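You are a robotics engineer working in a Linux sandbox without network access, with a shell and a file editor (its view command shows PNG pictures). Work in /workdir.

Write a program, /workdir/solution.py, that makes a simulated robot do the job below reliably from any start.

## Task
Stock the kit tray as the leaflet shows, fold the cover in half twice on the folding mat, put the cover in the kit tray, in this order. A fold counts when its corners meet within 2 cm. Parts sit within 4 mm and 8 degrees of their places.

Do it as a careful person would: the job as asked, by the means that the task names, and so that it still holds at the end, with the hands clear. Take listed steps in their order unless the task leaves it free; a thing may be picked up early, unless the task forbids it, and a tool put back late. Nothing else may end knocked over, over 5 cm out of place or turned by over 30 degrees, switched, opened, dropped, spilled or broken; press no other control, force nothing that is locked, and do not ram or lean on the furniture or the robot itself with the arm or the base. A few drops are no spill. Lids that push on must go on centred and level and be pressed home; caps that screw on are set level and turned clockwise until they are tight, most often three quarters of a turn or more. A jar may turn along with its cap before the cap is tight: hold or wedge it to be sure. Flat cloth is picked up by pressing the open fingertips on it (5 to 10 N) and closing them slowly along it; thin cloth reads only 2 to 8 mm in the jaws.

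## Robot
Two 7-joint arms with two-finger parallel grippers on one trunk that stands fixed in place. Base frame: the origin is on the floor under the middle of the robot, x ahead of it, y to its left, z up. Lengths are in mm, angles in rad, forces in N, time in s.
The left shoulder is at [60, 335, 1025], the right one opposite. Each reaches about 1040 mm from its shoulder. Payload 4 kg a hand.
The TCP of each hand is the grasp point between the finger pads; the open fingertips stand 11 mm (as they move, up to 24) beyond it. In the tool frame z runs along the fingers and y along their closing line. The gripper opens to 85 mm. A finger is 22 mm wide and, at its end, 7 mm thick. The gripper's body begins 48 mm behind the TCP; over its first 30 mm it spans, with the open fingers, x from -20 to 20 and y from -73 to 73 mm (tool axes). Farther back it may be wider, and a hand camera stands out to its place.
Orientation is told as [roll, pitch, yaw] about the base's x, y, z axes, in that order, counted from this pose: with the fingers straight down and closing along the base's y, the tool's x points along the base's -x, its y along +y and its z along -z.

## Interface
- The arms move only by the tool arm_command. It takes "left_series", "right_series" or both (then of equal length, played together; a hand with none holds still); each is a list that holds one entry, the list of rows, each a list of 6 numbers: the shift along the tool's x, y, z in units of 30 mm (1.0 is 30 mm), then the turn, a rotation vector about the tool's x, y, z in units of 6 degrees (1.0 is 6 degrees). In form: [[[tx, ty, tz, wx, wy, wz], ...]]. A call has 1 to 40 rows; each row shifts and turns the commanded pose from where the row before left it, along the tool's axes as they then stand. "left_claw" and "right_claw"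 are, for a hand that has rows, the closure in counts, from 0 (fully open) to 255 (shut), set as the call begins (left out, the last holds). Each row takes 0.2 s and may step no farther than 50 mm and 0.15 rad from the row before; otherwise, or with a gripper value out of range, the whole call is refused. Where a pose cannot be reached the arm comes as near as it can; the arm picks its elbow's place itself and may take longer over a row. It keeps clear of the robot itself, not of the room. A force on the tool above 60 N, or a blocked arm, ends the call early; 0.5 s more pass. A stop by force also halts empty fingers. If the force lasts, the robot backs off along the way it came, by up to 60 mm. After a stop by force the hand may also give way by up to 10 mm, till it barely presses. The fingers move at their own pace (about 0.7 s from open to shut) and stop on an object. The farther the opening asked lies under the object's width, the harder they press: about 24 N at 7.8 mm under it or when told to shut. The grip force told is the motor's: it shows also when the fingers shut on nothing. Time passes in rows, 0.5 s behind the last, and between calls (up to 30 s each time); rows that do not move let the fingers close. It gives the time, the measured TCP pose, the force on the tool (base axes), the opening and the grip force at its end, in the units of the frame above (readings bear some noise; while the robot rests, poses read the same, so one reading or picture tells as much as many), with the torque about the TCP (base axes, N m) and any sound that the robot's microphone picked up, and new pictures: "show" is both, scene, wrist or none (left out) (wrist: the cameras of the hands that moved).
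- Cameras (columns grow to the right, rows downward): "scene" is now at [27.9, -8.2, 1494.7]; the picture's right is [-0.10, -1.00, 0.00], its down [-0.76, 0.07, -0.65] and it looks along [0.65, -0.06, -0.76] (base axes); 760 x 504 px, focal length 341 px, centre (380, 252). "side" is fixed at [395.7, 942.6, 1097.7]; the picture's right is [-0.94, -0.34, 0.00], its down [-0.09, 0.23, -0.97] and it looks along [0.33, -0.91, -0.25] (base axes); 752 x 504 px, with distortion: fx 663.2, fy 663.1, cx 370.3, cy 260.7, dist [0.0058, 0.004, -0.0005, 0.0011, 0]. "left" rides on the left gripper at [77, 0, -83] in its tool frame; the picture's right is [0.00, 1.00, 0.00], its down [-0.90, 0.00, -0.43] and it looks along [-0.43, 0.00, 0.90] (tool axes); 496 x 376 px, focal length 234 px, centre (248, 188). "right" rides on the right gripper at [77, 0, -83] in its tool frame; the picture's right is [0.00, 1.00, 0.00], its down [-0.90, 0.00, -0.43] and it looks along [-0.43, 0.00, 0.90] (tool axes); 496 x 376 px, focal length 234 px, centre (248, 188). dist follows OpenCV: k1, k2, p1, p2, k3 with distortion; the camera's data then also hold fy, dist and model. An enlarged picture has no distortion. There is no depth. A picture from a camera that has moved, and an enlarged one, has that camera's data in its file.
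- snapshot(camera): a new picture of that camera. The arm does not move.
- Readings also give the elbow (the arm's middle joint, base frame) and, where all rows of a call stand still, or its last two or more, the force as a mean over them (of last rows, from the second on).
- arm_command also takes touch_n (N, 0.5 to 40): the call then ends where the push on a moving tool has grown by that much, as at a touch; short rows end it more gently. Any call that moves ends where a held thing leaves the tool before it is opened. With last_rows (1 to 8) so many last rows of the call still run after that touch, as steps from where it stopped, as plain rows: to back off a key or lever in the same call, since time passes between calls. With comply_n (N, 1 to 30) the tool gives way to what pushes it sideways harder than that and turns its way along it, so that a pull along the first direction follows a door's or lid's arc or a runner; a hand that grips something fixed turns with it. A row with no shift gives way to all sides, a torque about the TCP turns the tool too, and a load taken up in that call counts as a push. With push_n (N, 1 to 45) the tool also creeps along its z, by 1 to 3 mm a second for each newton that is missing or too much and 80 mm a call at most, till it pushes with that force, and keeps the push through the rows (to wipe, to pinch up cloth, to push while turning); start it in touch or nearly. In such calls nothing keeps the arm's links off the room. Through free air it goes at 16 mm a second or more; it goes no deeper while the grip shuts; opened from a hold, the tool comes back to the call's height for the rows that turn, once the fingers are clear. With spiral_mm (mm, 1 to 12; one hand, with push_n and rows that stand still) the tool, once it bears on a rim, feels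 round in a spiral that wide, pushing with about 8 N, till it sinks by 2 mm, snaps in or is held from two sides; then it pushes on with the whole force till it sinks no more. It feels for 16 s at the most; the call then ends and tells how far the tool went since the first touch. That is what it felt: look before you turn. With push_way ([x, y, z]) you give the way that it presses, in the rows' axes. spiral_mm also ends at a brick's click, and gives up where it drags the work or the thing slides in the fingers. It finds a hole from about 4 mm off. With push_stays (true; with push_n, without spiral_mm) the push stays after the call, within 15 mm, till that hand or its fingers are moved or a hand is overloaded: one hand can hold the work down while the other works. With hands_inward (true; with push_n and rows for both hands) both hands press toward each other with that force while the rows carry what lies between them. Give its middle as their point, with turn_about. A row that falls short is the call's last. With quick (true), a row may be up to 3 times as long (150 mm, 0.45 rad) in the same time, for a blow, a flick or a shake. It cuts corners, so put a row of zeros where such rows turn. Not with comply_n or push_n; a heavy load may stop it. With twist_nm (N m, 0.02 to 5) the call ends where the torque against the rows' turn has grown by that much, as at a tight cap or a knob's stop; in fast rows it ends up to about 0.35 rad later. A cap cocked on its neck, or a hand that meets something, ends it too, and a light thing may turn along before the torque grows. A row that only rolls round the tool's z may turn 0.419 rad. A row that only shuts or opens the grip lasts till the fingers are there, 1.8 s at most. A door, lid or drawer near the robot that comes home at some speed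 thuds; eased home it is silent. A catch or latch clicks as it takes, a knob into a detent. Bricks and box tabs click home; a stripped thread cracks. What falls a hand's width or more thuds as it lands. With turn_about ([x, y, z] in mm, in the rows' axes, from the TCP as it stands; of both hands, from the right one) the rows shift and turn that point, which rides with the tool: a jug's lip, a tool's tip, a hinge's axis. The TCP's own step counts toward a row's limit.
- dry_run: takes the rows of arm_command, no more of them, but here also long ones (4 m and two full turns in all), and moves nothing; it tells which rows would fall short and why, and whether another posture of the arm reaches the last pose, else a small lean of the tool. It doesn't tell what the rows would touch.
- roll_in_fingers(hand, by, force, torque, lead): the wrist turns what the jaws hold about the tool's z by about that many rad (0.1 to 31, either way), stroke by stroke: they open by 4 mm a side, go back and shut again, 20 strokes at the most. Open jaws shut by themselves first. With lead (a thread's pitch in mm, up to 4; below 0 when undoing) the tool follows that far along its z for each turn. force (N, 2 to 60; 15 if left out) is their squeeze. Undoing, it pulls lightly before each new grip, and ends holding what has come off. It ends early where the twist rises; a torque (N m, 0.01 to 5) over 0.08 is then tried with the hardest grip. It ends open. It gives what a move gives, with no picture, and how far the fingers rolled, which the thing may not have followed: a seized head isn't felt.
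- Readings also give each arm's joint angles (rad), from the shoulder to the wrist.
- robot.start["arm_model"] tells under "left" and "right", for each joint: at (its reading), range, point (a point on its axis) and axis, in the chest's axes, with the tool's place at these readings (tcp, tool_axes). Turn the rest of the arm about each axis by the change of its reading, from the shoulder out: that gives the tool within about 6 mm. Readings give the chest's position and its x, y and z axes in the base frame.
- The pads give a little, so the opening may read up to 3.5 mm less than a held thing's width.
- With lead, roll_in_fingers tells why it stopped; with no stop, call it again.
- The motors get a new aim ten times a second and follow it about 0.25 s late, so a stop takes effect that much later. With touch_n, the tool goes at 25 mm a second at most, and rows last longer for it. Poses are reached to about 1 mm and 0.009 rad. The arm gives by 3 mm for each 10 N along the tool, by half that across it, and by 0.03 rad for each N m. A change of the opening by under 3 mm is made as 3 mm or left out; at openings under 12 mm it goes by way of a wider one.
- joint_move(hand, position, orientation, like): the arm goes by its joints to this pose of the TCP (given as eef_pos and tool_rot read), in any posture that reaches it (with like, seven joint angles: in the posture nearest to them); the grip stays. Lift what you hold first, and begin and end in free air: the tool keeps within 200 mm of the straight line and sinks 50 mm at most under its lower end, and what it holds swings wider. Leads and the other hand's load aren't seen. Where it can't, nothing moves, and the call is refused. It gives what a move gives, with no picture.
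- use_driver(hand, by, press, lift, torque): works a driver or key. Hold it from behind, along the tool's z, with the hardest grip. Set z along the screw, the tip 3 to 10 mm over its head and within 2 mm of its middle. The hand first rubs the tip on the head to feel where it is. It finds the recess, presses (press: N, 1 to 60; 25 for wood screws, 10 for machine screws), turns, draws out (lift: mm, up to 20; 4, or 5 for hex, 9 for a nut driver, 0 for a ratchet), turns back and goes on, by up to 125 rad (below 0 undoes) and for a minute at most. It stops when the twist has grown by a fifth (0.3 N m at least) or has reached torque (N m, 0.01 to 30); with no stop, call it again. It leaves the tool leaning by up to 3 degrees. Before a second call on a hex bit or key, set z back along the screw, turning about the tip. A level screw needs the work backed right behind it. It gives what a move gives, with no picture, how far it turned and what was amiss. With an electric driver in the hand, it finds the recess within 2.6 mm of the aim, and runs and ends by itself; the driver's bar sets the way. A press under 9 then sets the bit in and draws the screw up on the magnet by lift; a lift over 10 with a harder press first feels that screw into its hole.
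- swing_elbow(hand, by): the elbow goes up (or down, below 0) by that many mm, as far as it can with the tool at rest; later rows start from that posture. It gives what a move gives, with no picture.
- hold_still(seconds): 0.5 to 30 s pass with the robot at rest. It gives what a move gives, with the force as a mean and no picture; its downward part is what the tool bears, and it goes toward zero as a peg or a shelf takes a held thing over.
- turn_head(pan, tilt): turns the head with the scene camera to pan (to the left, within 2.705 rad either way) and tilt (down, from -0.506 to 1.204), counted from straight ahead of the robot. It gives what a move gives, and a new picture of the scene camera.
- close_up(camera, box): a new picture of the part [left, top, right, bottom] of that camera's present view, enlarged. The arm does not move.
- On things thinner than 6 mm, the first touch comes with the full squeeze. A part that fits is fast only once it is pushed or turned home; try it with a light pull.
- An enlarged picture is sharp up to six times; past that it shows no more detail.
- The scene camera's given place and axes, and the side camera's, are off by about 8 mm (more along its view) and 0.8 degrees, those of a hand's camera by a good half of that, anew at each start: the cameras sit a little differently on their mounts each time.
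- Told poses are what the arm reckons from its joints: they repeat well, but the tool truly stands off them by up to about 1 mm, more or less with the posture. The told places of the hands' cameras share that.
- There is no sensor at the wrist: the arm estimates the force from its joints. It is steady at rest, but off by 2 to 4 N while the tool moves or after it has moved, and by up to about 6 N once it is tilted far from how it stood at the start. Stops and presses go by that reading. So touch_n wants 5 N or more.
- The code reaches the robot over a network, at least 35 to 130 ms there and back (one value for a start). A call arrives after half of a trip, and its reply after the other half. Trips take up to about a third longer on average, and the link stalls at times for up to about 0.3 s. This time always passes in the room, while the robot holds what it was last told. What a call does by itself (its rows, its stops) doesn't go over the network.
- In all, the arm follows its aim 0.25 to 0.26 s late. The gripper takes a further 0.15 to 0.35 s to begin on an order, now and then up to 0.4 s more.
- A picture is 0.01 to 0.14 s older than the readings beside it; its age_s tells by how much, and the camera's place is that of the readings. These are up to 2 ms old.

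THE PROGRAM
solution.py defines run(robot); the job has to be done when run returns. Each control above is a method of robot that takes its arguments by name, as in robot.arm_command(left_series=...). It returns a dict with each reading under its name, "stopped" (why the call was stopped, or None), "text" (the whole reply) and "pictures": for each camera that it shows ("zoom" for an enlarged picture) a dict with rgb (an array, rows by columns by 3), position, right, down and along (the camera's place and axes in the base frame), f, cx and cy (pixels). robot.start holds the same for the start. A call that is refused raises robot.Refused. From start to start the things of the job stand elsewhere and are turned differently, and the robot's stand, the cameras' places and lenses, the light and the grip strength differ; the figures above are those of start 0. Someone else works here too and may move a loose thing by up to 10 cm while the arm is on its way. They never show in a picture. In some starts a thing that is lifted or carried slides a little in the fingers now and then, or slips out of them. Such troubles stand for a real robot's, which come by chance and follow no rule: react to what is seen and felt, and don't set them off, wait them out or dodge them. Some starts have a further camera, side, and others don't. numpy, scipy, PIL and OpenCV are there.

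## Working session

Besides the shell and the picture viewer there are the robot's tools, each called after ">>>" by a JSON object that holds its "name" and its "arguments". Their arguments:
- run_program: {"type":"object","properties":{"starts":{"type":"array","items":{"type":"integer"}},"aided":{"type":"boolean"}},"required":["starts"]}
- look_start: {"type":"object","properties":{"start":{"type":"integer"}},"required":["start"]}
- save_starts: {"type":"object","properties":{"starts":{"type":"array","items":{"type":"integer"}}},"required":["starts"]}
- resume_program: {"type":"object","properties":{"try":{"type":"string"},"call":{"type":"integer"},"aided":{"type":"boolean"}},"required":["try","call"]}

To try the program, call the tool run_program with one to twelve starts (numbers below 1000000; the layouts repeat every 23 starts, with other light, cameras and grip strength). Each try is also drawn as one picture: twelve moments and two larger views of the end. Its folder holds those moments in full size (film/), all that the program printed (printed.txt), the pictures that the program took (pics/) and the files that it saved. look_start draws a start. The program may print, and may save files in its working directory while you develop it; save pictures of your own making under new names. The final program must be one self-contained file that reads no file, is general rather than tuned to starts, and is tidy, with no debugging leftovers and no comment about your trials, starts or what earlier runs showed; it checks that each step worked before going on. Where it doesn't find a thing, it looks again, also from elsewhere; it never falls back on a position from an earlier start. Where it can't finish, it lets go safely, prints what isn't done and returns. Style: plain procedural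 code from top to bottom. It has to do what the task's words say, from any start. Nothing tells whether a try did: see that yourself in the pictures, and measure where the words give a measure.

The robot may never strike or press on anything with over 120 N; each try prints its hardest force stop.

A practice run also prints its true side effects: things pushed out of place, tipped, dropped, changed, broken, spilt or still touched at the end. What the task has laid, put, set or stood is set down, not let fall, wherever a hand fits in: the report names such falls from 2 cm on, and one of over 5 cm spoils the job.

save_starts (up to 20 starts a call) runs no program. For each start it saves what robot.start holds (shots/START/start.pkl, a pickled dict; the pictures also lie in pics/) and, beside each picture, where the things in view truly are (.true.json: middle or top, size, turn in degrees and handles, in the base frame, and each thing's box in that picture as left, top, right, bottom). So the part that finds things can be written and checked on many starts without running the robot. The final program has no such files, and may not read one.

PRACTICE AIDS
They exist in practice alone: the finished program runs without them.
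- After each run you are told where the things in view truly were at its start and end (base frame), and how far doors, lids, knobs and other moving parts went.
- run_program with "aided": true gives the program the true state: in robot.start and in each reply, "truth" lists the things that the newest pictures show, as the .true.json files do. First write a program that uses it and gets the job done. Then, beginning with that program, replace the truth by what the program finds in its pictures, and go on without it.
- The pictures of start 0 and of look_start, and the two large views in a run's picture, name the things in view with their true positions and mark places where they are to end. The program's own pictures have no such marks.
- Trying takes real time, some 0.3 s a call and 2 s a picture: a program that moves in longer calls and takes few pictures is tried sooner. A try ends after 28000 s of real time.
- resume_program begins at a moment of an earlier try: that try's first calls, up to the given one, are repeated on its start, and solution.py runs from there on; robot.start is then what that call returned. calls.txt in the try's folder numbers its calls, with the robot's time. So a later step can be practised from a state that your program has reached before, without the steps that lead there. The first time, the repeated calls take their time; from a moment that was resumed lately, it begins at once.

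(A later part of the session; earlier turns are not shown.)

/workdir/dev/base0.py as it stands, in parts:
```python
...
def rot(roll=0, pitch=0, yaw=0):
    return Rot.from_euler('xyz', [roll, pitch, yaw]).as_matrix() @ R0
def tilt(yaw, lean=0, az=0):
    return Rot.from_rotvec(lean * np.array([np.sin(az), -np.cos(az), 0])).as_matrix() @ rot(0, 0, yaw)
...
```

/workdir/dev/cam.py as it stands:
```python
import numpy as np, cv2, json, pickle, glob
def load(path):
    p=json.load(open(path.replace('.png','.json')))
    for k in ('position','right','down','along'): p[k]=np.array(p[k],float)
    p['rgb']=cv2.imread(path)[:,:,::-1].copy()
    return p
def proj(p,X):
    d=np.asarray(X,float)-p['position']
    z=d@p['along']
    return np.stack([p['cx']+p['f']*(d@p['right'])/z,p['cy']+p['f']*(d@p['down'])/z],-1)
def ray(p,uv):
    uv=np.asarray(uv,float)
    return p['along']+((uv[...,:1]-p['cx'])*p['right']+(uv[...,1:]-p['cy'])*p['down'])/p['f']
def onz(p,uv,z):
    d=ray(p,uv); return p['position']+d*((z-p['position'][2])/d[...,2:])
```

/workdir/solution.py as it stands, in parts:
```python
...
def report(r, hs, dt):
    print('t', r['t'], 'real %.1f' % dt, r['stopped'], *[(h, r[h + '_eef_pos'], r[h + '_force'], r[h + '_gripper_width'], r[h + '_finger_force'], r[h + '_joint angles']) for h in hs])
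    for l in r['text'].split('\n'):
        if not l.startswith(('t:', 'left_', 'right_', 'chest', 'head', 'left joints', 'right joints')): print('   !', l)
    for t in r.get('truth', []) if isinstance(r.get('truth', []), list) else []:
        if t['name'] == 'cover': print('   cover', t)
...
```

View /workdir/view/a.png

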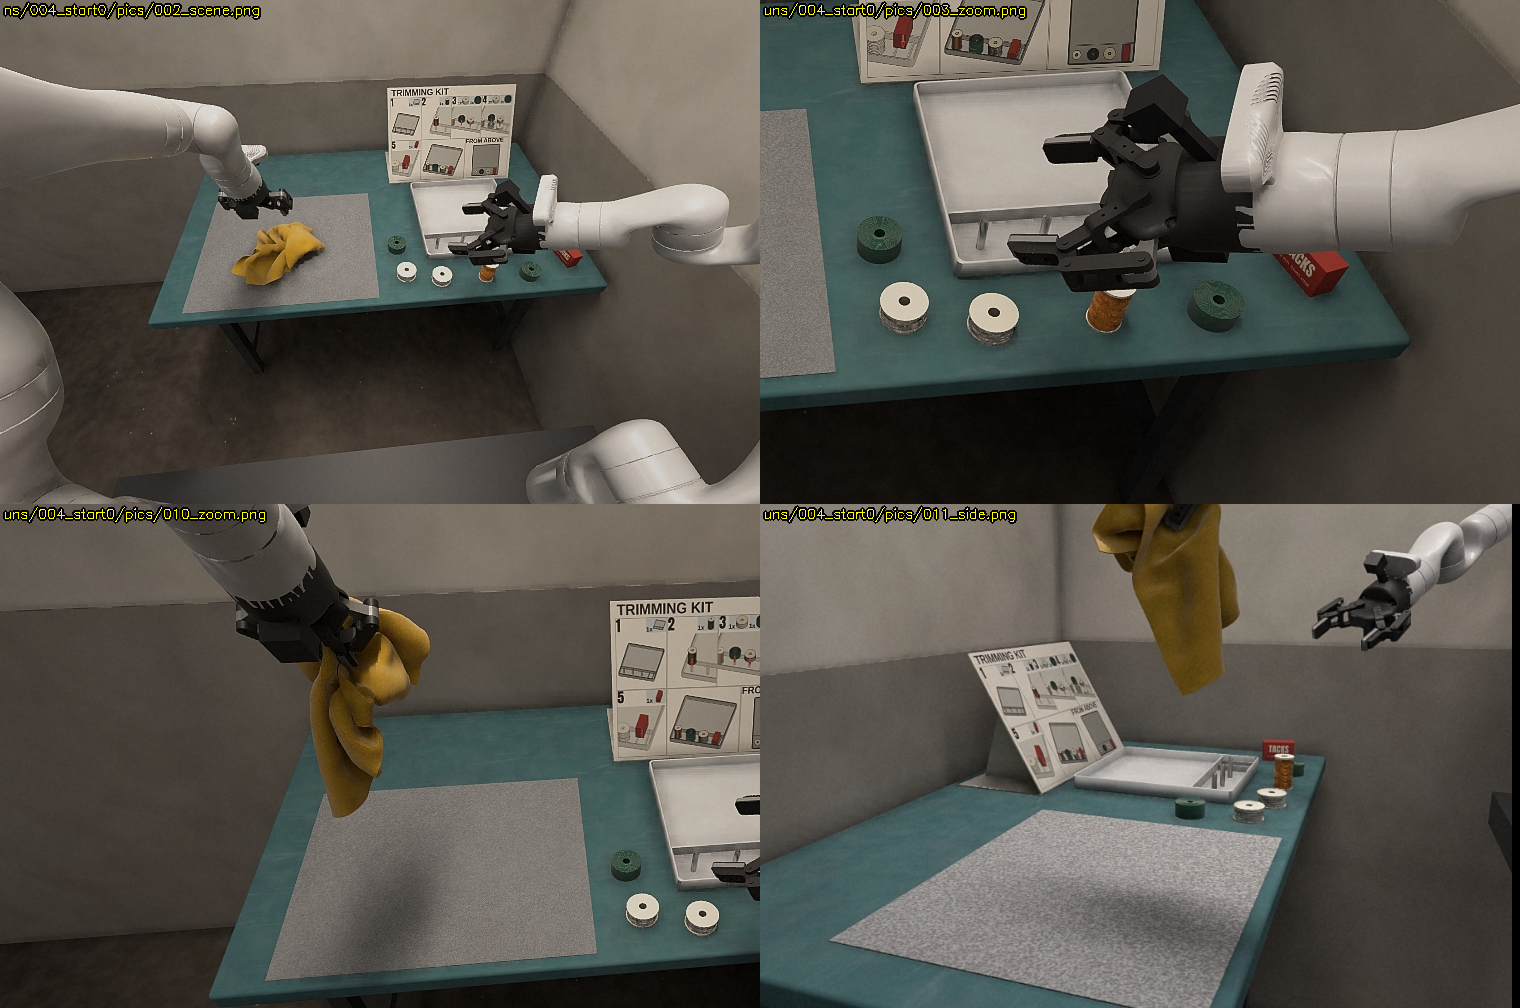

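View /workdir/view/b.png

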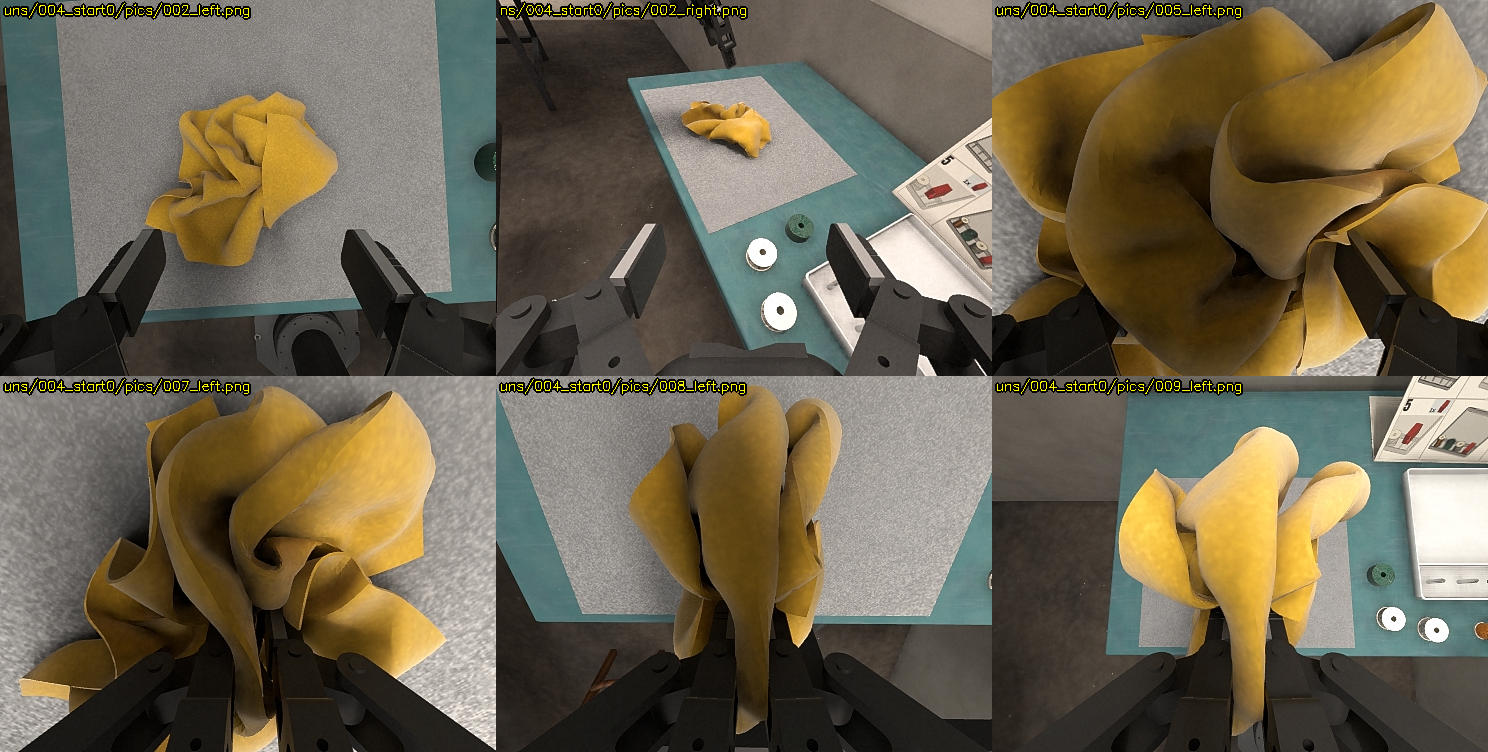

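```bash
cd /workdir; cat > dev/kin.py <<'E'
import numpy as np, pickle
from scipy.spatial.transform import Rotation as Rot
def fk(M,q,chest=np.array([0,0,1024.9])):
    R=np.eye(3);t=np.zeros(3);pts=[];axs=[]
    for i in range(7):
        p=np.array(M['point'][i]);a=np.array(M['axis'][i]);a=a/np.linalg.norm(a)
        pts.append(R@p+t+chest);axs.append(R@a)
        Ri=Rot.from_rotvec(a*(q[i]-M['at'][i])).as_matrix()
        t=t+R@(p-Ri@p);R=R@Ri
    return R@np.array(M['tcp'])+t+chest,R@np.array(M['tool_axes']).T,np.array(pts),np.array(axs)
def ik(M,q,p,R,w=1000.,it=20):
    q=np.array(q,float)
    for k in range(it):
        P,Q,pts,axs=fk(M,q)
        e=np.r_[(p-P)/w,Rot.from_matrix(R@Q.T).as_rotvec()]
        J=np.r_[np.cross(axs,P-pts).T/w,axs.T]
        q+=J.T@np.linalg.solve(J@J.T+1e-4*np.eye(6),e)
        if np.abs(e).max()<1e-4:break
    return q
E
python3 - <<'E'
import sys; sys.path.insert(0,'dev')
from kin import *
from base0 import *
from cam import *
np.set_printoptions(precision=3,suppress=True,linewidth=150)
d=pickle.load(open('shots/0/start.pkl','rb'))
def sim(h,q,p1,R1,n=12):
    M=d['arm_model'][h]
    p,R,_,_=fk(M,q); rv=Rot.from_matrix(R.T@R1).as_rotvec()
    for i in range(1,n+1): q=ik(M,q,p+(np.array(p1)-p)*i/n,R@Rot.from_rotvec(rv*i/n).as_matrix())
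    return q,fk(M,q)[2][3]
print(sim('right',d['right_joint angles'],[400,-300,1050],tilt(-1.5)),'\n',[-0.894, 0.258, -1.203, 1.728, 0.243, 1.325, 1.281])
print(sim('right',[-0.894, 0.258, -1.203, 1.728, 0.243, 1.325, 1.281],[450, -200, 1050], tilt(-2.0, 1.2, 1.0)),'\n',[-1.433, 0.829, -1.614, 2.304, -0.471, 0.225, 1.719])
print(fk(d['arm_model']['right'],[-1.433, 0.829, -1.614, 2.304, -0.471, 0.225, 1.719])[2])
print(sim('left',d['left_joint angles'],[500,200,1000],tilt(1.5)),'\n',[0.091, 0.417, -0.286, 1.499, 0.12, 1.246, 1.244])
print(sim('left',[0.091, 0.417, -0.286, 1.499, 0.12, 1.246, 1.244],[640,200,950],tilt(np.pi,.44)),'\n',[0.386, 0.482, 0.169, 1.639, 0.009, 0.606, -0.185])
print(sim('right',d['right_joint angles'],[350, -560, 1100], rot()),'\n',[-1.56, 0.768, -1.852, 1.513, 0.756, 1.805, 2.969])
p=load('runs/003_start0/pics/001_scene.png')
print('table',onz(p,[[149,323],[606,286],[215,156]],740).round(), 'floor/wall',onz(p,[[513,360],[545,428],[0,293],[160,283]],0).round())
p=load('runs/004_start0/pics/002_left.png')
hsv=cv2.cvtColor(p['rgb'],cv2.COLOR_RGB2HSV); m=(hsv[...,1]>110)&(hsv[...,0]<35)&(hsv[...,2]>50)
print('area',m.sum()*((p['position'][2]-765)/p['f'])**2/0.23)
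for i in range(23):
    d=pickle.load(open(f'shots/{i}/start.pkl','rb'))
    print(i,d['right_eef_pos'],d['right_elbow'],d['right_tool_rot'][2],d['left_eef_pos'],d['left_elbow'],d['left_tool_rot'][2],list(d['pictures']))
E
```

```text
(array([-0.898,  0.266, -1.222,  1.725,  0.257,  1.331,  1.267]), array([ 117.877, -418.013, 1432.468])) 
 [-0.894, 0.258, -1.203, 1.728, 0.243, 1.325, 1.281]
(array([-1.406,  0.949, -1.622,  2.343, -0.591,  0.138,  1.856]), array([ 103.443, -665.67 , 1275.268])) 
 [-1.433, 0.829, -1.614, 2.304, -0.471, 0.225, 1.719]
[[  60.    -330.     896.5  ]
 [  54.669 -330.696 1024.9  ]
 [  69.656 -485.238 1166.992]
 [  90.123 -634.708 1313.852]
 [ 227.699 -502.907 1229.197]
 [ 298.202 -437.96  1184.025]
 [ 379.906 -312.314 1109.233]]
(array([ 0.093,  0.415, -0.283,  1.504,  0.119,  1.241,  1.249]), array([ 227.586,  319.974, 1410.74 ])) 
 [0.091, 0.417, -0.286, 1.499, 0.12, 1.246, 1.244]
(array([ 0.423,  0.495,  0.214,  1.637,  0.013,  0.592, -0.266]), array([ 245.433,  252.569, 1394.599])) 
 [0.386, 0.482, 0.169, 1.639, 0.009, 0.606, -0.185]
(array([-1.556,  0.766, -1.847,  1.51 ,  0.756,  1.805,  2.968]), array([  50.715, -617.568, 1332.312])) 
 [-1.56, 0.768, -1.852, 1.513, 0.756, 1.805, 2.969]
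table [[ 496.  519.  740.]
 [ 492. -662.  740.]
 [1212.  510.  740.]] floor/wall [[ 599. -670.    0.]
 [ 314. -699.    0.]
 [1212. 1870.    0.]
 [1197. 1059.    0.]]
area 138963.0109612813
0 [453.0, -301.3, 1047.4] [224.0, -516.1, 1365.0] 0.002 [430.0, 162.5, 1085.0] [174.0, 341.9, 1430.0] 0.002 ['scene', 'right', 'left', 'side']
1 [507.3, -322.7, 1007.7] [286.0, -546.1, 1306.0] -0.002 [457.3, 47.5, 992.9] [239.1, 253.0, 1398.1] 0.0 ['scene', 'right', 'left', 'side']
2 [452.1, -301.9, 1032.8] [230.0, -524.2, 1357.0] 0.002 [441.4, 129.3, 1067.7] [212.7, 342.1, 1417.0] 0.0 ['scene', 'right', 'left', 'side']
3 [443.2, -314.3, 1053.1] [210.9, -526.1, 1364.9] -0.002 [435.8, 145.7, 1069.4] [184.0, 329.1, 1427.0] 0.0 ['scene', 'right', 'left', 'side']
4 [450.1, -304.4, 1074.9] [205.0, -502.0, 1380.9] 0.0 [442.5, 125.0, 1058.5] [217.2, 339.9, 1415.1] 0.002 ['scene', 'right', 'left', 'side']
5 [533.2, -329.4, 992.5] [268.0, -491.1, 1354.1] 0.002 [445.8, 112.2, 1051.1] [214.0, 315.7, 1416.1] 0.002 ['scene', 'right', 'left', 'side']
6 [484.9, -244.7, 1025.5] [252.1, -448.8, 1380.1] 0.002 [521.3, 153.7, 984.3] [277.9, 331.9, 1384.8] 0.0 ['scene', 'right', 'left', 'side']
7 [470.1, -272.9, 1083.4] [220.1, -464.0, 1389.9] 0.0 [448.8, 99.1, 1063.6] [208.8, 299.0, 1417.1] -0.003 ['scene', 'right', 'left', 'side']
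8 [506.0, -198.9, 986.5] [273.0, -391.8, 1382.9] -0.002 [445.2, 115.7, 1071.3] [201.0, 309.9, 1420.9] 0.0 ['scene', 'right', 'left', 'side']
9 [491.5, -231.9, 1032.9] [253.9, -433.9, 1384.1] -0.002 [440.9, 130.0, 1063.7] [192.0, 315.0, 1424.0] 0.0 ['scene', 'right', 'left', 'side']
10 [481.5, -252.2, 1010.4] [251.2, -458.9, 1376.9] 0.0 [424.9, 176.3, 1073.7] [159.8, 338.9, 1433.0] 0.0 ['scene', 'right', 'left', 'side']
11 [464.3, -282.1, 1046.7] [236.2, -497.1, 1369.0] 0.0 [520.7, 155.5, 999.9] [284.0, 348.9, 1380.9] 0.0 ['scene', 'right', 'left', 'side']
12 [467.4, -277.6, 1085.7] [215.8, -467.1, 1390.9] 0.0 [510.8, 185.3, 987.6] [261.8, 351.1, 1393.0] 0.002 ['scene', 'right', 'left', 'side']
13 [483.7, -389.1, 1076.1] [202.1, -249.9, 1413.0] 0.003 [450.9, 89.8, 1047.6] [214.0, 289.0, 1414.0] 0.0 ['scene', 'right', 'left', 'side']
14 [445.1, -311.1, 1050.3] [214.8, -525.0, 1363.9] 0.0 [514.7, 173.2, 1025.4] [248.9, 327.0, 1401.1] 0.0 ['scene', 'right', 'left', 'side']
15 [475.4, -264.2, 1083.4] [225.0, -456.0, 1391.0] 0.0 [496.2, 220.8, 1040.4] [228.9, 375.0, 1408.0] 0.002 ['scene', 'right', 'left', 'side']
16 [454.9, -431.5, 1030.3] [193.1, -278.0, 1420.8] 0.0 [374.0, 37.3, 1029.0] [189.1, 278.0, 1422.0] -0.002 ['scene', 'right', 'left', 'side']
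17 [493.8, -227.4, 1003.0] [255.1, -416.9, 1388.2] 0.0 [507.0, 195.1, 1011.7] [265.0, 384.9, 1388.1] 0.0 ['scene', 'right', 'left', 'side']
18 [508.8, -367.2, 1020.0] [228.0, -243.2, 1400.9] 0.0 [528.9, 124.2, 1020.5] [279.0, 308.0, 1383.0] 0.0 ['scene', 'right', 'left', 'side']
19 [480.4, -254.7, 1014.0] [223.1, -418.1, 1403.1] 0.0 [436.9, 143.9, 1087.5] [193.6, 343.1, 1423.0] 0.0 ['scene', 'right', 'left', 'side']
20 [487.4, -240.4, 1035.5] [243.0, -432.9, 1389.9] 0.0 [434.7, 149.2, 1062.8] [195.2, 345.9, 1422.8] 0.0 ['scene', 'right', 'left', 'side']
21 [419.5, -189.1, 1079.9] [175.0, -384.0, 1426.0] 0.0 [520.2, 157.5, 1020.3] [267.1, 333.9, 1390.9] 0.0 ['scene', 'right', 'left', 'side']
22 [486.5, -243.7, 1045.9] [229.8, -420.0, 1399.2] 0.004 [519.6, 159.2, 999.9] [272.0, 337.1, 1387.9] 0.0 ['scene', 'right', 'left', 'side']
```

```bash
cd /workdir; cat > dev/base1.py <<'E'
import numpy as np, cv2, time, pickle
from scipy.spatial.transform import Rotation as Rot
np.set_printoptions(precision=2, suppress=True, linewidth=200)
R0 = np.diag([-1.0, 1.0, -1.0])
S = {}
SH = {'left': np.array([60, 335, 1025.]), 'right': np.array([60, -335, 1025.])}
UP = np.array([0, 0, 1.])
def V(*a): return np.array(a, float)
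def unit(v): return v / np.linalg.norm(v)
def rv(v): return Rot.from_rotvec(v).as_matrix()
def rot(roll=0, pitch=0, yaw=0):
    return Rot.from_euler('xyz', [roll, pitch, yaw]).as_matrix() @ R0
def tilt(yaw, lean=0, az=0):
    return rv(lean * V(np.sin(az), -np.cos(az), 0)) @ rot(0, 0, yaw)
def azim(h, p): return np.arctan2(p[1] - SH[h][1], p[0] - SH[h][0])
def pose(h):
    return np.array(S['r'][h + '_eef_pos']), rot(*S['r'][h + '_tool_rot'])
def ext(w): return np.sqrt(57.7 ** 2 - (w / 2 - 5.2) ** 2) - 33
def claw(w): return int(round(255 * (1 - w / 85)))
def rows_to(p, R, p1, R1, n):
    w = Rot.from_matrix(R.T @ R1).as_rotvec() / n
    out = []
    for i in range(n):
        out.append([float(a) for a in list(R.T @ (p1 - p) / n / 30) + list(np.degrees(w) / 6)])
        R = R @ rv(w)
    return out
def go(robot, step=45, wait=0, turn=0.14, **kw):
    tg = {h: kw.pop(h) for h in ('left', 'right') if h in kw}
    tg = {h: (w if isinstance(w, list) else [w]) for h, w in tg.items()}
    cur = {h: pose(h) for h in tg}
    rows = {h: [] for h in tg}
    for k in range(max(len(w) for w in tg.values())):
        n = 1
        for h, w in tg.items():
            p1, R1 = w[min(k, len(w) - 1)]
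            p, R = cur[h]
            n = max(n, int(np.ceil(np.linalg.norm(np.array(p1) - p) / step)), int(np.ceil(Rot.from_matrix(R.T @ R1).magnitude() / turn)))
        for h, w in tg.items():
            p1, R1 = w[min(k, len(w) - 1)]
            rows[h] += rows_to(*cur[h], np.array(p1, float), R1, n)
            cur[h] = (np.array(p1, float), R1)
    for h in tg: rows[h] += [[0] * 6] * wait
    N = len(rows[h])
    show = kw.pop('show', None)
    for a in range(0, N, 40):
        t0 = time.time()
        k2 = dict(kw, **{h + '_series': [rows[h][a:a + 40]] for h in tg})
        if show and a + 40 >= N: k2['show'] = show
        r = S['r'] = robot.arm_command(**k2)
        report(r, tg, time.time() - t0)
        if r['stopped']: break
    return r
def still(robot, hs, n, **kw):
    t0 = time.time()
    hs = [hs] if isinstance(hs, str) else hs
    for h in hs: kw[h + '_series'] = [[[0] * 6] * n]
    r = S['r'] = robot.arm_command(**kw)
    report(r, hs, time.time() - t0)
    return r
def cover(r=None):
    for t in (r or S['r']).get('truth', []):
        if t['name'] == 'cover': S['cover'] = t
    return S.get('cover')
def report(r, hs, dt):
    print('t', r['t'], 'real %.0f' % dt, r['stopped'] or '', *[(h[0], r[h + '_eef_pos'], r[h + '_force'], r[h + '_gripper_width'], r[h + '_elbow'][1]) for h in hs])
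    for l in r['text'].split('\n'):
        if not l.startswith(('t:', 'left_', 'right_', 'chest', 'head', 'left joints', 'right joints')): print('   !', l)
    c = cover(r)
    if c and c['own_corners'] != S.get('lastc'):
        S['lastc'] = c['own_corners']
        print('      cover', np.array(c['own_corners']).astype(int).tolist(), c['lies_open'], c['top_z'])
def proj(p, X):
    d = np.asarray(X, float) - p['position']
    z = d @ p['along']
    return np.stack([p['cx'] + p['f'] * (d @ p['right']) / z, p['cy'] + p['f'] * (d @ p['down']) / z], -1)
def zoom(robot, X, cam='scene'):
    p = S.get(cam) or robot.start['pictures'][cam]
    uv = proj(p, X)
    a, b = np.maximum(uv.min(0), 0), np.minimum(uv.max(0), p['rgb'].shape[1::-1])
    return robot.close_up(camera=cam, box=[int(a[0]), int(a[1]), int(b[0]), int(b[1])])['pictures']['zoom']
def yaw_of(R):
    z = R[:, 2]
    ax = np.cross(z, -UP); s = np.linalg.norm(ax)
    Q = rv(ax / s * np.arctan2(s, -z[2])) @ R if s > 1e-6 else R
    return np.arctan2(-Q[1, 0], -Q[0, 0])
def roll_to(robot, h, yaw):
    p, R = pose(h)
    y0 = yaw_of(R)
    y0 = (y0 + 0.6) % (2 * np.pi) - 0.6 if h == 'left' else (y0 - 0.6) % (-2 * np.pi) + 0.6
    d = yaw - y0
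    n = int(np.ceil(abs(d) / 0.4))
    S['r'] = robot.arm_command(**{h + '_series': [[[0, 0, 0, 0, 0, float(-np.degrees(d) / 6 / n)]] * n]})
def lean_for(h, p, reach=715):
    az = azim(h, p)
    for lean in np.arange(0, 1.5, 0.02):
        w = p - 310 * tilt(0, lean, az)[:, 2]
        if np.linalg.norm(w - SH[h]) < reach: break
    return lean, az
E
cat dev/base1.py > solution.py; cat >> solution.py <<'E'
def run(robot):
    S['r'] = robot.start
    print(time.time())
    c = cover()
    C = np.array(c['own_corners']); m = np.array(c['centre'])
    k = np.argmax(np.linalg.norm((C - m)[:, :2], axis=1))
    a = C[k]; out = unit((a - m) * V(1, 1, 0))
    mode = int(a[0] + a[1]) % 2
    g = a - out * (25 if mode else 18); g[2] = 742
    d = np.arctan2(out[1], out[0]) + (0 if mode else np.pi / 2)
    yaw = (d - np.pi / 2) % np.pi + np.pi / 2
    print('corner', k, a, 'mode', 'across' if mode else 'along', yaw)
    roll_to(robot, 'left', yaw)
    lean, az = lean_for('left', g + 100 * UP)
    R = tilt(yaw, lean, az)
    go(robot, left=[(g - R[:, 2] * 130, R), (g - R[:, 2] * 90, R)], left_claw=claw(50), show='wrist')
    go(robot, left=(g - R[:, 2] * (ext(50) + 5), R))
    still(robot, 'left', 3, push_n=7, show='wrist')
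    still(robot, 'left', 6, push_n=7, left_claw=255, show='wrist')
    go(robot, left=(g + 150 * UP, R), show='wrist')
    S['scene'] = robot.turn_head(pan=0.25, tilt=0.6)['pictures']['scene']
    P = V(620, 170, 1310)
    go(robot, left=(P, tilt(np.pi, 0.8, azim('left', P))), wait=3)
    box = [P + V(0, y, z) for y in (-200, 200) for z in (30, -580)]
    for i in range(4):
        zoom(robot, box)
        robot.snapshot(camera='side')
        if i < 3:
            r = S['r'] = robot.arm_command(left_series=[[[0, 0, 0, 0, 0, [-2.5, 2.5, 2.5][i]]] * [4, 8, 4][i] + [[0] * 6] * 2])
            report(r, ['left'], 0)
    print(time.time())
E
```

```text
(no output)
```

>>> {"name": "run_program", "arguments": {"starts": [0,5,6,8], "aided": true}}

```text
start 0: the program ran to its end; ended at 23 s after 19 calls; force stops 0; side effects: wkit cover is still touched; picture: runs/005_start0/film.png
truly, at the start (base frame, mm): thread spool middle [547.0, -353.0, 773.0], turned 141.0 degrees; webbing coil middle [675.0, -124.0, 752.0], turned -157.0 degrees; piping reel middle [575.0, -138.0, 752.0], turned -118.0 degrees; webbing coil middle [545.0, -474.0, 752.0], turned -28.0 degrees; piping reel middle [551.0, -230.0, 752.0], turned 92.0 degrees; tack box middle [592.0, -597.0, 762.0], turned 103.0 degrees; cover middle [692.0, 199.0, 764.0], its own corners [[776.0, 234.0, 743.0], [728.0, 108.0, 743.0], [747.0, 175.0, 790.0], [626.0, 341.0, 748.0]], 23% lying open; kit tray top [818.0, -348.0, 744.0], turned -90.0 degrees; kit tray middle [778.0, -348.0, 765.0], turned -90.0 degrees
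truly, at the end (base frame, mm): thread spool middle [547.0, -353.0, 773.0], turned 141.0 degrees; webbing coil middle [675.0, -124.0, 752.0], turned -157.0 degrees; piping reel middle [575.0, -138.0, 752.0], turned -118.0 degrees; webbing coil middle [545.0, -474.0, 752.0], turned -28.0 degrees; piping reel middle [551.0, -230.0, 752.0], turned 92.0 degrees; tack box middle [592.0, -597.0, 762.0], turned 103.0 degrees; cover middle [629.0, 167.0, 1040.0], its own corners [[704.0, 109.0, 1018.0], [625.0, 268.0, 799.0], [672.0, 172.0, 904.0], [650.0, 191.0, 1300.0]], 13% lying open; folding mat top [718.0, 192.0, 742.0], turned -90.0 degrees; kit tray top [818.0, -348.0, 744.0], turned -90.0 degrees; kit tray middle [778.0, -348.0, 765.0], turned -90.0 degrees
1798059743.2135649
corner 3 [626. 341. 748.] mode across 2.0058802779569427
t 4.9 real 3  ('l', [638.6, 318.0, 832.4], [1.2, -0.7, -1.2], 50.6, 223.0)
      cover [[776, 234, 743], [728, 108, 743], [747, 175, 790], [626, 341, 748]] 0.23 803.0
t 5.9 real 1  ('l', [637.0, 317.4, 767.8], [0.8, -0.4, 0.5], 50.6, 218.9)
t 7.1 real 4  ('l', [637.3, 317.6, 764.6], [-0.2, -1.0, 6.3], 50.9, 220.0)
t 9.8 real 7  ('l', [637.2, 315.9, 767.9], [-2.1, -2.9, 8.1], 1.9, 220.0)
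      cover [[776, 234, 743], [728, 108, 743], [744, 175, 792], [625, 341, 752]] 0.22 802.0
t 10.9 real 4  ('l', [635.5, 318.9, 888.5], [-0.1, -0.5, -1.3], 1.9, 224.1)
      cover [[776, 234, 743], [728, 108, 743], [738, 173, 792], [624, 344, 866]] 0.22 886.0
t 15.6 real 12  ('l', [620.3, 172.2, 1310.3], [-0.4, -0.2, -1.2], 1.9, 258.9)
      cover [[641, 133, 1027], [733, 181, 818], [637, 156, 913], [617, 168, 1274]] 0.1 1315.0
t 17.8 real 0  ('l', [620.4, 172.1, 1310.2], [-0.7, -0.6, -0.8], 1.9, 207.0)
      cover [[650, 128, 1012], [716, 173, 803], [631, 133, 909], [620, 147, 1286]] 0.1 1309.0
t 20.8 real 0  ('l', [620.4, 172.6, 1310.2], [-0.2, -0.2, -1.9], 1.9, 318.1)
      cover [[569, 167, 1036], [636, 104, 818], [645, 202, 918], [627, 189, 1279]] 0.09 1317.0
t 23.0 real 0  ('l', [621.0, 172.5, 1309.8], [0.4, 0.6, -0.9], 1.9, 356.0)
      cover [[682, 214, 1024], [534, 207, 798], [685, 166, 906], [650, 191, 1300]] 0.12 1304.0
1798059808.3940027

start 5: the program ran to its end; ended at 26 s after 19 calls; force stops 0; side effects: wkit cover is still touched; picture: runs/005_start5/film.png
truly, at the start (base frame, mm): thread spool middle [564.0, -357.0, 773.0], turned -162.0 degrees; webbing coil middle [645.0, -83.0, 753.0], turned 154.0 degrees; piping reel middle [569.0, -175.0, 752.0], turned -106.0 degrees; webbing coil middle [586.0, -555.0, 752.0], turned 106.0 degrees; piping reel middle [550.0, -273.0, 752.0], turned -70.0 degrees; tack box middle [535.0, -439.0, 762.0], turned 150.0 degrees; cover middle [679.0, 269.0, 765.0], its own corners [[768.0, 279.0, 743.0], [693.0, 167.0, 743.0], [706.0, 221.0, 779.0], [645.0, 421.0, 743.0]], 24% lying open; folding mat top [718.0, 192.0, 742.0], turned -90.0 degrees; kit tray top [818.0, -348.0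, 744.0], turned -90.0 degrees; kit tray middle [778.0, -348.0, 765.0], turned -90.0 degrees
truly, at the end (base frame, mm): thread spool middle [564.0, -357.0, 773.0], turned -162.0 degrees; webbing coil middle [645.0, -83.0, 753.0], turned 154.0 degrees; piping reel middle [569.0, -175.0, 752.0], turned -106.0 degrees; webbing coil middle [586.0, -555.0, 752.0], turned 106.0 degrees; piping reel middle [550.0, -273.0, 752.0], turned -70.0 degrees; tack box middle [535.0, -439.0, 762.0], turned 150.0 degrees; cover middle [638.0, 173.0, 1040.0], its own corners [[650.0, 181.0, 988.0], [684.0, 169.0, 791.0], [599.0, 151.0, 928.0], [635.0, 161.0, 1292.0]], 14% lying open; folding mat top [718.0, 192.0, 742.0], turned -90.0 degrees; kit tray top [818.0, -348.0, 744.0], turned -90.0 degrees; kit tray middle [778.0, -348.0, 765.0], turned -90.0 degrees
1798059743.192027
corner 3 [645. 421. 743.] mode along 3.361654356223358
t 6.8 real 3  ('l', [650.9, 403.6, 834.2], [-0.4, 0.5, 0.2], 50.4, 227.1)
      cover [[768, 279, 743], [693, 167, 743], [706, 221, 779], [645, 421, 743]] 0.24 810.0
t 7.9 real 2  ('l', [648.8, 402.7, 768.6], [-0.8, 0.1, 0.0], 50.4, 224.0)
t 9.1 real 3  ('l', [649.2, 402.5, 763.3], [-3.4, -1.0, 6.9], 50.8, 225.9)
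t 12.3 real 10  ('l', [650.7, 401.1, 767.1], [1.0, -2.2, 5.5], 2.4, 226.1)
      cover [[768, 279, 743], [693, 167, 743], [706, 221, 780], [651, 401, 743]] 0.25 810.0
t 14.2 real 6  ('l', [648.3, 404.7, 886.7], [-0.8, -1.2, 0.3], 2.4, 232.0)
      cover [[767, 279, 743], [693, 167, 743], [695, 228, 780], [648, 405, 863]] 0.28 883.0
t 18.9 real 10  ('l', [618.5, 168.9, 1309.0], [-1.0, 2.6, 0.3], 2.4, 228.8)
      cover [[661, 202, 1021], [662, 139, 802], [617, 205, 903], [635, 165, 1292]] 0.14 1315.0
t 21.1 real 0  ('l', [618.9, 168.5, 1308.3], [-2.5, 1.4, -0.4], 2.4, 162.0)
      cover [[688, 215, 997], [592, 133, 790], [690, 215, 934], [636, 163, 1291]] 0.16 1307.0
t 24.0 real 0  ('l', [619.1, 168.7, 1309.0], [-1.1, 0.5, -0.2], 2.4, 309.1)
      cover [[665, 137, 1013], [657, 154, 791], [639, 154, 905], [636, 164, 1293]] 0.12 1313.0
t 26.1 real 0  ('l', [618.7, 168.0, 1308.7], [-2.5, 0.6, -0.4], 2.4, 341.0)
      cover [[652, 185, 989], [697, 166, 792], [602, 150, 926], [635, 161, 1292]] 0.15 1305.0
1798059809.3476334

start 6: the program ran to its end; ended at 26 s after 19 calls; force stops 0; side effects: wkit cover is still touched; picture: runs/005_start6/film.png
truly, at the start (base frame, mm): thread spool middle [571.0, -280.0, 773.0], turned 165.0 degrees; webbing coil middle [546.0, -72.0, 754.0], turned 170.0 degrees; piping reel middle [564.0, -202.0, 752.0], turned 96.0 degrees; webbing coil middle [565.0, -393.0, 752.0], turned -99.0 degrees; piping reel middle [719.0, -145.0, 752.0], turned 79.0 degrees; tack box middle [615.0, -622.0, 762.0], turned 85.0 degrees; cover middle [666.0, 175.0, 764.0], its own corners [[763.0, 180.0, 743.0], [676.0, 77.0, 743.0], [688.0, 103.0, 776.0], [675.0, 334.0, 743.0]], 24% lying open; folding mat top [718.0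, 192.0, 742.0], turned -90.0 degrees; kit tray top [818.0, -348.0, 744.0], turned -90.0 degrees; kit tray middle [778.0, -348.0, 765.0], turned -90.0 degrees
truly, at the end (base frame, mm): thread spool middle [571.0, -280.0, 773.0], turned 165.0 degrees; webbing coil middle [546.0, -72.0, 754.0], turned 170.0 degrees; piping reel middle [564.0, -202.0, 752.0], turned 96.0 degrees; webbing coil middle [565.0, -393.0, 752.0], turned -99.0 degrees; piping reel middle [719.0, -145.0, 752.0], turned 79.0 degrees; tack box middle [615.0, -622.0, 762.0], turned 85.0 degrees; cover middle [634.0, 198.0, 1084.0], its own corners [[662.0, 232.0, 1018.0], [626.0, 252.0, 846.0], [597.0, 161.0, 960.0], [628.0, 147.0, 1289.0]], 11% lying open; folding mat top [718.0, 192.0, 742.0], turned -90.0 degrees; kit tray top [818.0, -348.0, 744.0], turned -90.0 degrees; kit tray middle [778.0, -348.0, 765.0], turned -90.0 degrees
1798059743.3075025
corner 3 [675. 334. 743.] mode across 4.655845543439872
t 6.9 real 2  ('l', [674.5, 309.0, 831.1], [-1.6, 0.2, 0.8], 50.4, 164.1)
      cover [[763, 180, 743], [676, 77, 743], [688, 103, 776], [675, 334, 743]] 0.24 808.0
t 7.9 real 2  ('l', [673.5, 308.6, 768.1], [-0.6, 0.4, 0.3], 50.4, 156.8)
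      cover [[763, 180, 743], [676, 77, 743], [688, 103, 775], [676, 333, 743]] 0.24 808.0
t 9.1 real 4  ('l', [673.9, 308.5, 764.2], [-2.0, -0.2, 6.5], 50.4, 157.1)
      cover [[763, 180, 743], [676, 77, 743], [687, 104, 775], [678, 333, 743]] 0.24 807.0
t 11.9 real 8  ('l', [673.2, 309.2, 767.7], [-3.4, 1.0, 6.6], 2.8, 156.9)
      cover [[763, 180, 743], [676, 77, 743], [682, 104, 772], [675, 332, 743]] 0.23 806.0
t 13.3 real 6  ('l', [673.7, 308.7, 888.3], [-1.6, -1.5, -0.5], 2.8, 171.0)
      cover [[763, 180, 743], [676, 77, 743], [681, 106, 771], [676, 331, 863]] 0.24 888.0
t 18.3 real 11  ('l', [620.0, 169.5, 1309.8], [-2.0, 1.2, 2.7], 2.8, 235.9)
      cover [[606, 209, 1003], [577, 195, 821], [585, 148, 936], [651, 167, 1307]] 0.11 1314.0
t 20.6 real 0  ('l', [620.3, 169.2, 1309.7], [2.3, 0.2, 1.9], 2.8, 185.0)
      cover [[590, 136, 1017], [594, 113, 835], [643, 139, 939], [646, 184, 1296]] 0.11 1306.0
t 23.6 real 0  ('l', [620.4, 169.2, 1310.1], [0.1, 1.0, 2.8], 2.8, 315.3)
      cover [[633, 216, 1001], [577, 230, 828], [604, 142, 941], [643, 148, 1303]] 0.12 1310.0
t 25.8 real 0  ('l', [620.1, 169.2, 1309.7], [-0.3, 0.1, 2.7], 2.8, 351.1)
      cover [[666, 230, 1019], [638, 244, 845], [596, 170, 960], [628, 147, 1289]] 0.11 1311.0
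1798059814.0687182

start 8: the program ran to its end; ended at 28 s after 19 calls; force stops 0; side effects: wkit cover is still touched; picture: runs/005_start8/film.png
truly, at the start (base frame, mm): thread spool middle [565.0, -279.0, 773.0], turned 65.0 degrees; webbing coil middle [562.0, -105.0, 752.0], turned -144.0 degrees; piping reel middle [553.0, -194.0, 752.0], turned -44.0 degrees; webbing coil middle [578.0, -536.0, 752.0], turned -160.0 degrees; piping reel middle [670.0, -79.0, 752.0], turned 112.0 degrees; tack box middle [560.0, -443.0, 762.0], turned 119.0 degrees; cover middle [686.0, 298.0, 765.0], its own corners [[780.0, 302.0, 743.0], [683.0, 206.0, 743.0], [707.0, 258.0, 782.0], [669.0, 453.0, 743.0]], 24% lying open; folding mat top [718.0, 242.0, 742.0], turned -90.0 degrees; kit tray top [818.0, -298.0, 744.0], turned -90.0 degrees; kit tray middle [778.0, -298.0, 765.0], turned -90.0 degrees
truly, at the end (base frame, mm): thread spool middle [565.0, -279.0, 773.0], turned 65.0 degrees; webbing coil middle [562.0, -105.0, 752.0], turned -144.0 degrees; piping reel middle [553.0, -194.0, 752.0], turned -44.0 degrees; webbing coil middle [578.0, -536.0, 752.0], turned -160.0 degrees; piping reel middle [670.0, -79.0, 752.0], turned 112.0 degrees; tack box middle [560.0, -443.0, 762.0], turned 119.0 degrees; cover middle [645.0, 172.0, 1040.0], its own corners [[685.0, 125.0, 988.0], [673.0, 130.0, 795.0], [614.0, 162.0, 926.0], [639.0, 167.0, 1293.0]], 12% lying open; folding mat top [718.0, 242.0, 742.0], turned -90.0 degrees; kit tray top [818.0, -298.0, 744.0], turned -90.0 degrees; kit tray middle [778.0, -298.0, 765.0], turned -90.0 degrees
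1798059744.0601025
corner 3 [669. 453. 743.] mode along 3.250833445116037
t 6.2 real 3  ('l', [671.5, 436.2, 833.4], [2.0, 0.8, 2.0], 50.4, 258.1)
      cover [[780, 302, 743], [683, 206, 743], [707, 258, 782], [669, 453, 743]] 0.24 813.0
t 7.2 real 2  ('l', [670.8, 435.7, 769.2], [2.8, -0.5, 2.2], 50.4, 257.7)
      cover [[780, 302, 743], [683, 206, 743], [707, 259, 782], [669, 453, 743]] 0.24 813.0
t 8.3 real 3  ('l', [670.8, 435.3, 764.5], [2.4, 0.1, 2.8], 50.4, 258.0)
t 14.9 real 15  ('l', [671.4, 434.7, 767.4], [0.8, -0.6, 6.6], 2.8, 259.0)
      cover [[780, 302, 743], [683, 206, 743], [705, 260, 781], [668, 435, 743]] 0.24 811.0
t 16.2 real 5  ('l', [671.0, 434.8, 889.1], [0.6, 0.3, 1.6], 2.8, 264.0)
      cover [[780, 302, 743], [683, 206, 743], [683, 262, 789], [668, 435, 865]] 0.27 883.0
t 21.0 real 9  ('l', [622.1, 171.5, 1310.3], [1.5, -0.4, 1.1], 2.8, 234.0)
      cover [[631, 249, 1017], [646, 184, 796], [651, 129, 904], [637, 167, 1291]] 0.11 1316.0
t 23.1 real 0  ('l', [622.3, 172.0, 1310.9], [0.6, -1.0, 0.8], 2.8, 198.0)
      cover [[607, 169, 992], [640, 135, 792], [687, 145, 927], [637, 164, 1293]] 0.12 1308.0
t 25.9 real 0  ('l', [622.1, 171.7, 1311.0], [1.4, 0.4, 1.8], 2.8, 317.0)
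      cover [[707, 141, 1004], [662, 165, 795], [605, 169, 906], [639, 168, 1293]] 0.11 1312.0
t 27.8 real 0  ('l', [622.3, 171.3, 1310.3], [0.3, 0.1, 1.3], 2.8, 354.9)
      cover [[673, 111, 987], [673, 134, 795], [614, 170, 925], [639, 167, 1293]] 0.12 1307.0
1798059810.3259594
```

```bash
cd /workdir; for d in $(ls -d runs/* | tail -4); do echo $d; cat $d/printed.txt; done; ls $d/pics | grep png | xargs
```

```text
runs/005_start0
1798059743.2135649
corner 3 [626. 341. 748.] mode across 2.0058802779569427
t 4.9 real 3  ('l', [638.6, 318.0, 832.4], [1.2, -0.7, -1.2], 50.6, 223.0)
      cover [[776, 234, 743], [728, 108, 743], [747, 175, 790], [626, 341, 748]] 0.23 803.0
t 5.9 real 1  ('l', [637.0, 317.4, 767.8], [0.8, -0.4, 0.5], 50.6, 218.9)
t 7.1 real 4  ('l', [637.3, 317.6, 764.6], [-0.2, -1.0, 6.3], 50.9, 220.0)
t 9.8 real 7  ('l', [637.2, 315.9, 767.9], [-2.1, -2.9, 8.1], 1.9, 220.0)
      cover [[776, 234, 743], [728, 108, 743], [744, 175, 792], [625, 341, 752]] 0.22 802.0
t 10.9 real 4  ('l', [635.5, 318.9, 888.5], [-0.1, -0.5, -1.3], 1.9, 224.1)
      cover [[776, 234, 743], [728, 108, 743], [738, 173, 792], [624, 344, 866]] 0.22 886.0
t 15.6 real 12  ('l', [620.3, 172.2, 1310.3], [-0.4, -0.2, -1.2], 1.9, 258.9)
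      cover [[641, 133, 1027], [733, 181, 818], [637, 156, 913], [617, 168, 1274]] 0.1 1315.0
t 17.8 real 0  ('l', [620.4, 172.1, 1310.2], [-0.7, -0.6, -0.8], 1.9, 207.0)
      cover [[650, 128, 1012], [716, 173, 803], [631, 133, 909], [620, 147, 1286]] 0.1 1309.0
t 20.8 real 0  ('l', [620.4, 172.6, 1310.2], [-0.2, -0.2, -1.9], 1.9, 318.1)
      cover [[569, 167, 1036], [636, 104, 818], [645, 202, 918], [627, 189, 1279]] 0.09 1317.0
t 23.0 real 0  ('l', [621.0, 172.5, 1309.8], [0.4, 0.6, -0.9], 1.9, 356.0)
      cover [[682, 214, 1024], [534, 207, 798], [685, 166, 906], [650, 191, 1300]] 0.12 1304.0
1798059808.3940027
runs/005_start5
1798059743.192027
corner 3 [645. 421. 743.] mode along 3.361654356223358
t 6.8 real 3  ('l', [650.9, 403.6, 834.2], [-0.4, 0.5, 0.2], 50.4, 227.1)
      cover [[768, 279, 743], [693, 167, 743], [706, 221, 779], [645, 421, 743]] 0.24 810.0
t 7.9 real 2  ('l', [648.8, 402.7, 768.6], [-0.8, 0.1, 0.0], 50.4, 224.0)
t 9.1 real 3  ('l', [649.2, 402.5, 763.3], [-3.4, -1.0, 6.9], 50.8, 225.9)
t 12.3 real 10  ('l', [650.7, 401.1, 767.1], [1.0, -2.2, 5.5], 2.4, 226.1)
      cover [[768, 279, 743], [693, 167, 743], [706, 221, 780], [651, 401, 743]] 0.25 810.0
t 14.2 real 6  ('l', [648.3, 404.7, 886.7], [-0.8, -1.2, 0.3], 2.4, 232.0)
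      cover [[767, 279, 743], [693, 167, 743], [695, 228, 780], [648, 405, 863]] 0.28 883.0
t 18.9 real 10  ('l', [618.5, 168.9, 1309.0], [-1.0, 2.6, 0.3], 2.4, 228.8)
      cover [[661, 202, 1021], [662, 139, 802], [617, 205, 903], [635, 165, 1292]] 0.14 1315.0
t 21.1 real 0  ('l', [618.9, 168.5, 1308.3], [-2.5, 1.4, -0.4], 2.4, 162.0)
      cover [[688, 215, 997], [592, 133, 790], [690, 215, 934], [636, 163, 1291]] 0.16 1307.0
t 24.0 real 0  ('l', [619.1, 168.7, 1309.0], [-1.1, 0.5, -0.2], 2.4, 309.1)
      cover [[665, 137, 1013], [657, 154, 791], [639, 154, 905], [636, 164, 1293]] 0.12 1313.0
t 26.1 real 0  ('l', [618.7, 168.0, 1308.7], [-2.5, 0.6, -0.4], 2.4, 341.0)
      cover [[652, 185, 989], [697, 166, 792], [602, 150, 926], [635, 161, 1292]] 0.15 1305.0
1798059809.3476334
runs/005_start6
1798059743.3075025
corner 3 [675. 334. 743.] mode across 4.655845543439872
t 6.9 real 2  ('l', [674.5, 309.0, 831.1], [-1.6, 0.2, 0.8], 50.4, 164.1)
      cover [[763, 180, 743], [676, 77, 743], [688, 103, 776], [675, 334, 743]] 0.24 808.0
t 7.9 real 2  ('l', [673.5, 308.6, 768.1], [-0.6, 0.4, 0.3], 50.4, 156.8)
      cover [[763, 180, 743], [676, 77, 743], [688, 103, 775], [676, 333, 743]] 0.24 808.0
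t 9.1 real 4  ('l', [673.9, 308.5, 764.2], [-2.0, -0.2, 6.5], 50.4, 157.1)
      cover [[763, 180, 743], [676, 77, 743], [687, 104, 775], [678, 333, 743]] 0.24 807.0
t 11.9 real 8  ('l', [673.2, 309.2, 767.7], [-3.4, 1.0, 6.6], 2.8, 156.9)
      cover [[763, 180, 743], [676, 77, 743], [682, 104, 772], [675, 332, 743]] 0.23 806.0
t 13.3 real 6  ('l', [673.7, 308.7, 888.3], [-1.6, -1.5, -0.5], 2.8, 171.0)
      cover [[763, 180, 743], [676, 77, 743], [681, 106, 771], [676, 331, 863]] 0.24 888.0
t 18.3 real 11  ('l', [620.0, 169.5, 1309.8], [-2.0, 1.2, 2.7], 2.8, 235.9)
      cover [[606, 209, 1003], [577, 195, 821], [585, 148, 936], [651, 167, 1307]] 0.11 1314.0
t 20.6 real 0  ('l', [620.3, 169.2, 1309.7], [2.3, 0.2, 1.9], 2.8, 185.0)
      cover [[590, 136, 1017], [594, 113, 835], [643, 139, 939], [646, 184, 1296]] 0.11 1306.0
t 23.6 real 0  ('l', [620.4, 169.2, 1310.1], [0.1, 1.0, 2.8], 2.8, 315.3)
      cover [[633, 216, 1001], [577, 230, 828], [604, 142, 941], [643, 148, 1303]] 0.12 1310.0
t 25.8 real 0  ('l', [620.1, 169.2, 1309.7], [-0.3, 0.1, 2.7], 2.8, 351.1)
      cover [[666, 230, 1019], [638, 244, 845], [596, 170, 960], [628, 147, 1289]] 0.11 1311.0
1798059814.0687182
runs/005_start8
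1798059744.0601025
corner 3 [669. 453. 743.] mode along 3.250833445116037
t 6.2 real 3  ('l', [671.5, 436.2, 833.4], [2.0, 0.8, 2.0], 50.4, 258.1)
      cover [[780, 302, 743], [683, 206, 743], [707, 258, 782], [669, 453, 743]] 0.24 813.0
t 7.2 real 2  ('l', [670.8, 435.7, 769.2], [2.8, -0.5, 2.2], 50.4, 257.7)
      cover [[780, 302, 743], [683, 206, 743], [707, 259, 782], [669, 453, 743]] 0.24 813.0
t 8.3 real 3  ('l', [670.8, 435.3, 764.5], [2.4, 0.1, 2.8], 50.4, 258.0)
t 14.9 real 15  ('l', [671.4, 434.7, 767.4], [0.8, -0.6, 6.6], 2.8, 259.0)
      cover [[780, 302, 743], [683, 206, 743], [705, 260, 781], [668, 435, 743]] 0.24 811.0
t 16.2 real 5  ('l', [671.0, 434.8, 889.1], [0.6, 0.3, 1.6], 2.8, 264.0)
      cover [[780, 302, 743], [683, 206, 743], [683, 262, 789], [668, 435, 865]] 0.27 883.0
t 21.0 real 9  ('l', [622.1, 171.5, 1310.3], [1.5, -0.4, 1.1], 2.8, 234.0)
      cover [[631, 249, 1017], [646, 184, 796], [651, 129, 904], [637, 167, 1291]] 0.11 1316.0
t 23.1 real 0  ('l', [622.3, 172.0, 1310.9], [0.6, -1.0, 0.8], 2.8, 198.0)
      cover [[607, 169, 992], [640, 135, 792], [687, 145, 927], [637, 164, 1293]] 0.12 1308.0
t 25.9 real 0  ('l', [622.1, 171.7, 1311.0], [1.4, 0.4, 1.8], 2.8, 317.0)
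      cover [[707, 141, 1004], [662, 165, 795], [605, 169, 906], [639, 168, 1293]] 0.11 1312.0
t 27.8 real 0  ('l', [622.3, 171.3, 1310.3], [0.3, 0.1, 1.3], 2.8, 354.9)
      cover [[673, 111, 987], [673, 134, 795], [614, 170, 925], [639, 167, 1293]] 0.12 1307.0
1798059810.3259594
000_left.png 000_right.png 000_scene.png 000_side.png 002_left.png 005_left.png 006_left.png 008_left.png 009_scene.png 011_zoom.png 012_side.png 015_zoom.png 016_side.png 018_zoom.png 019_side.png 021_zoom.png 022_side.png
```

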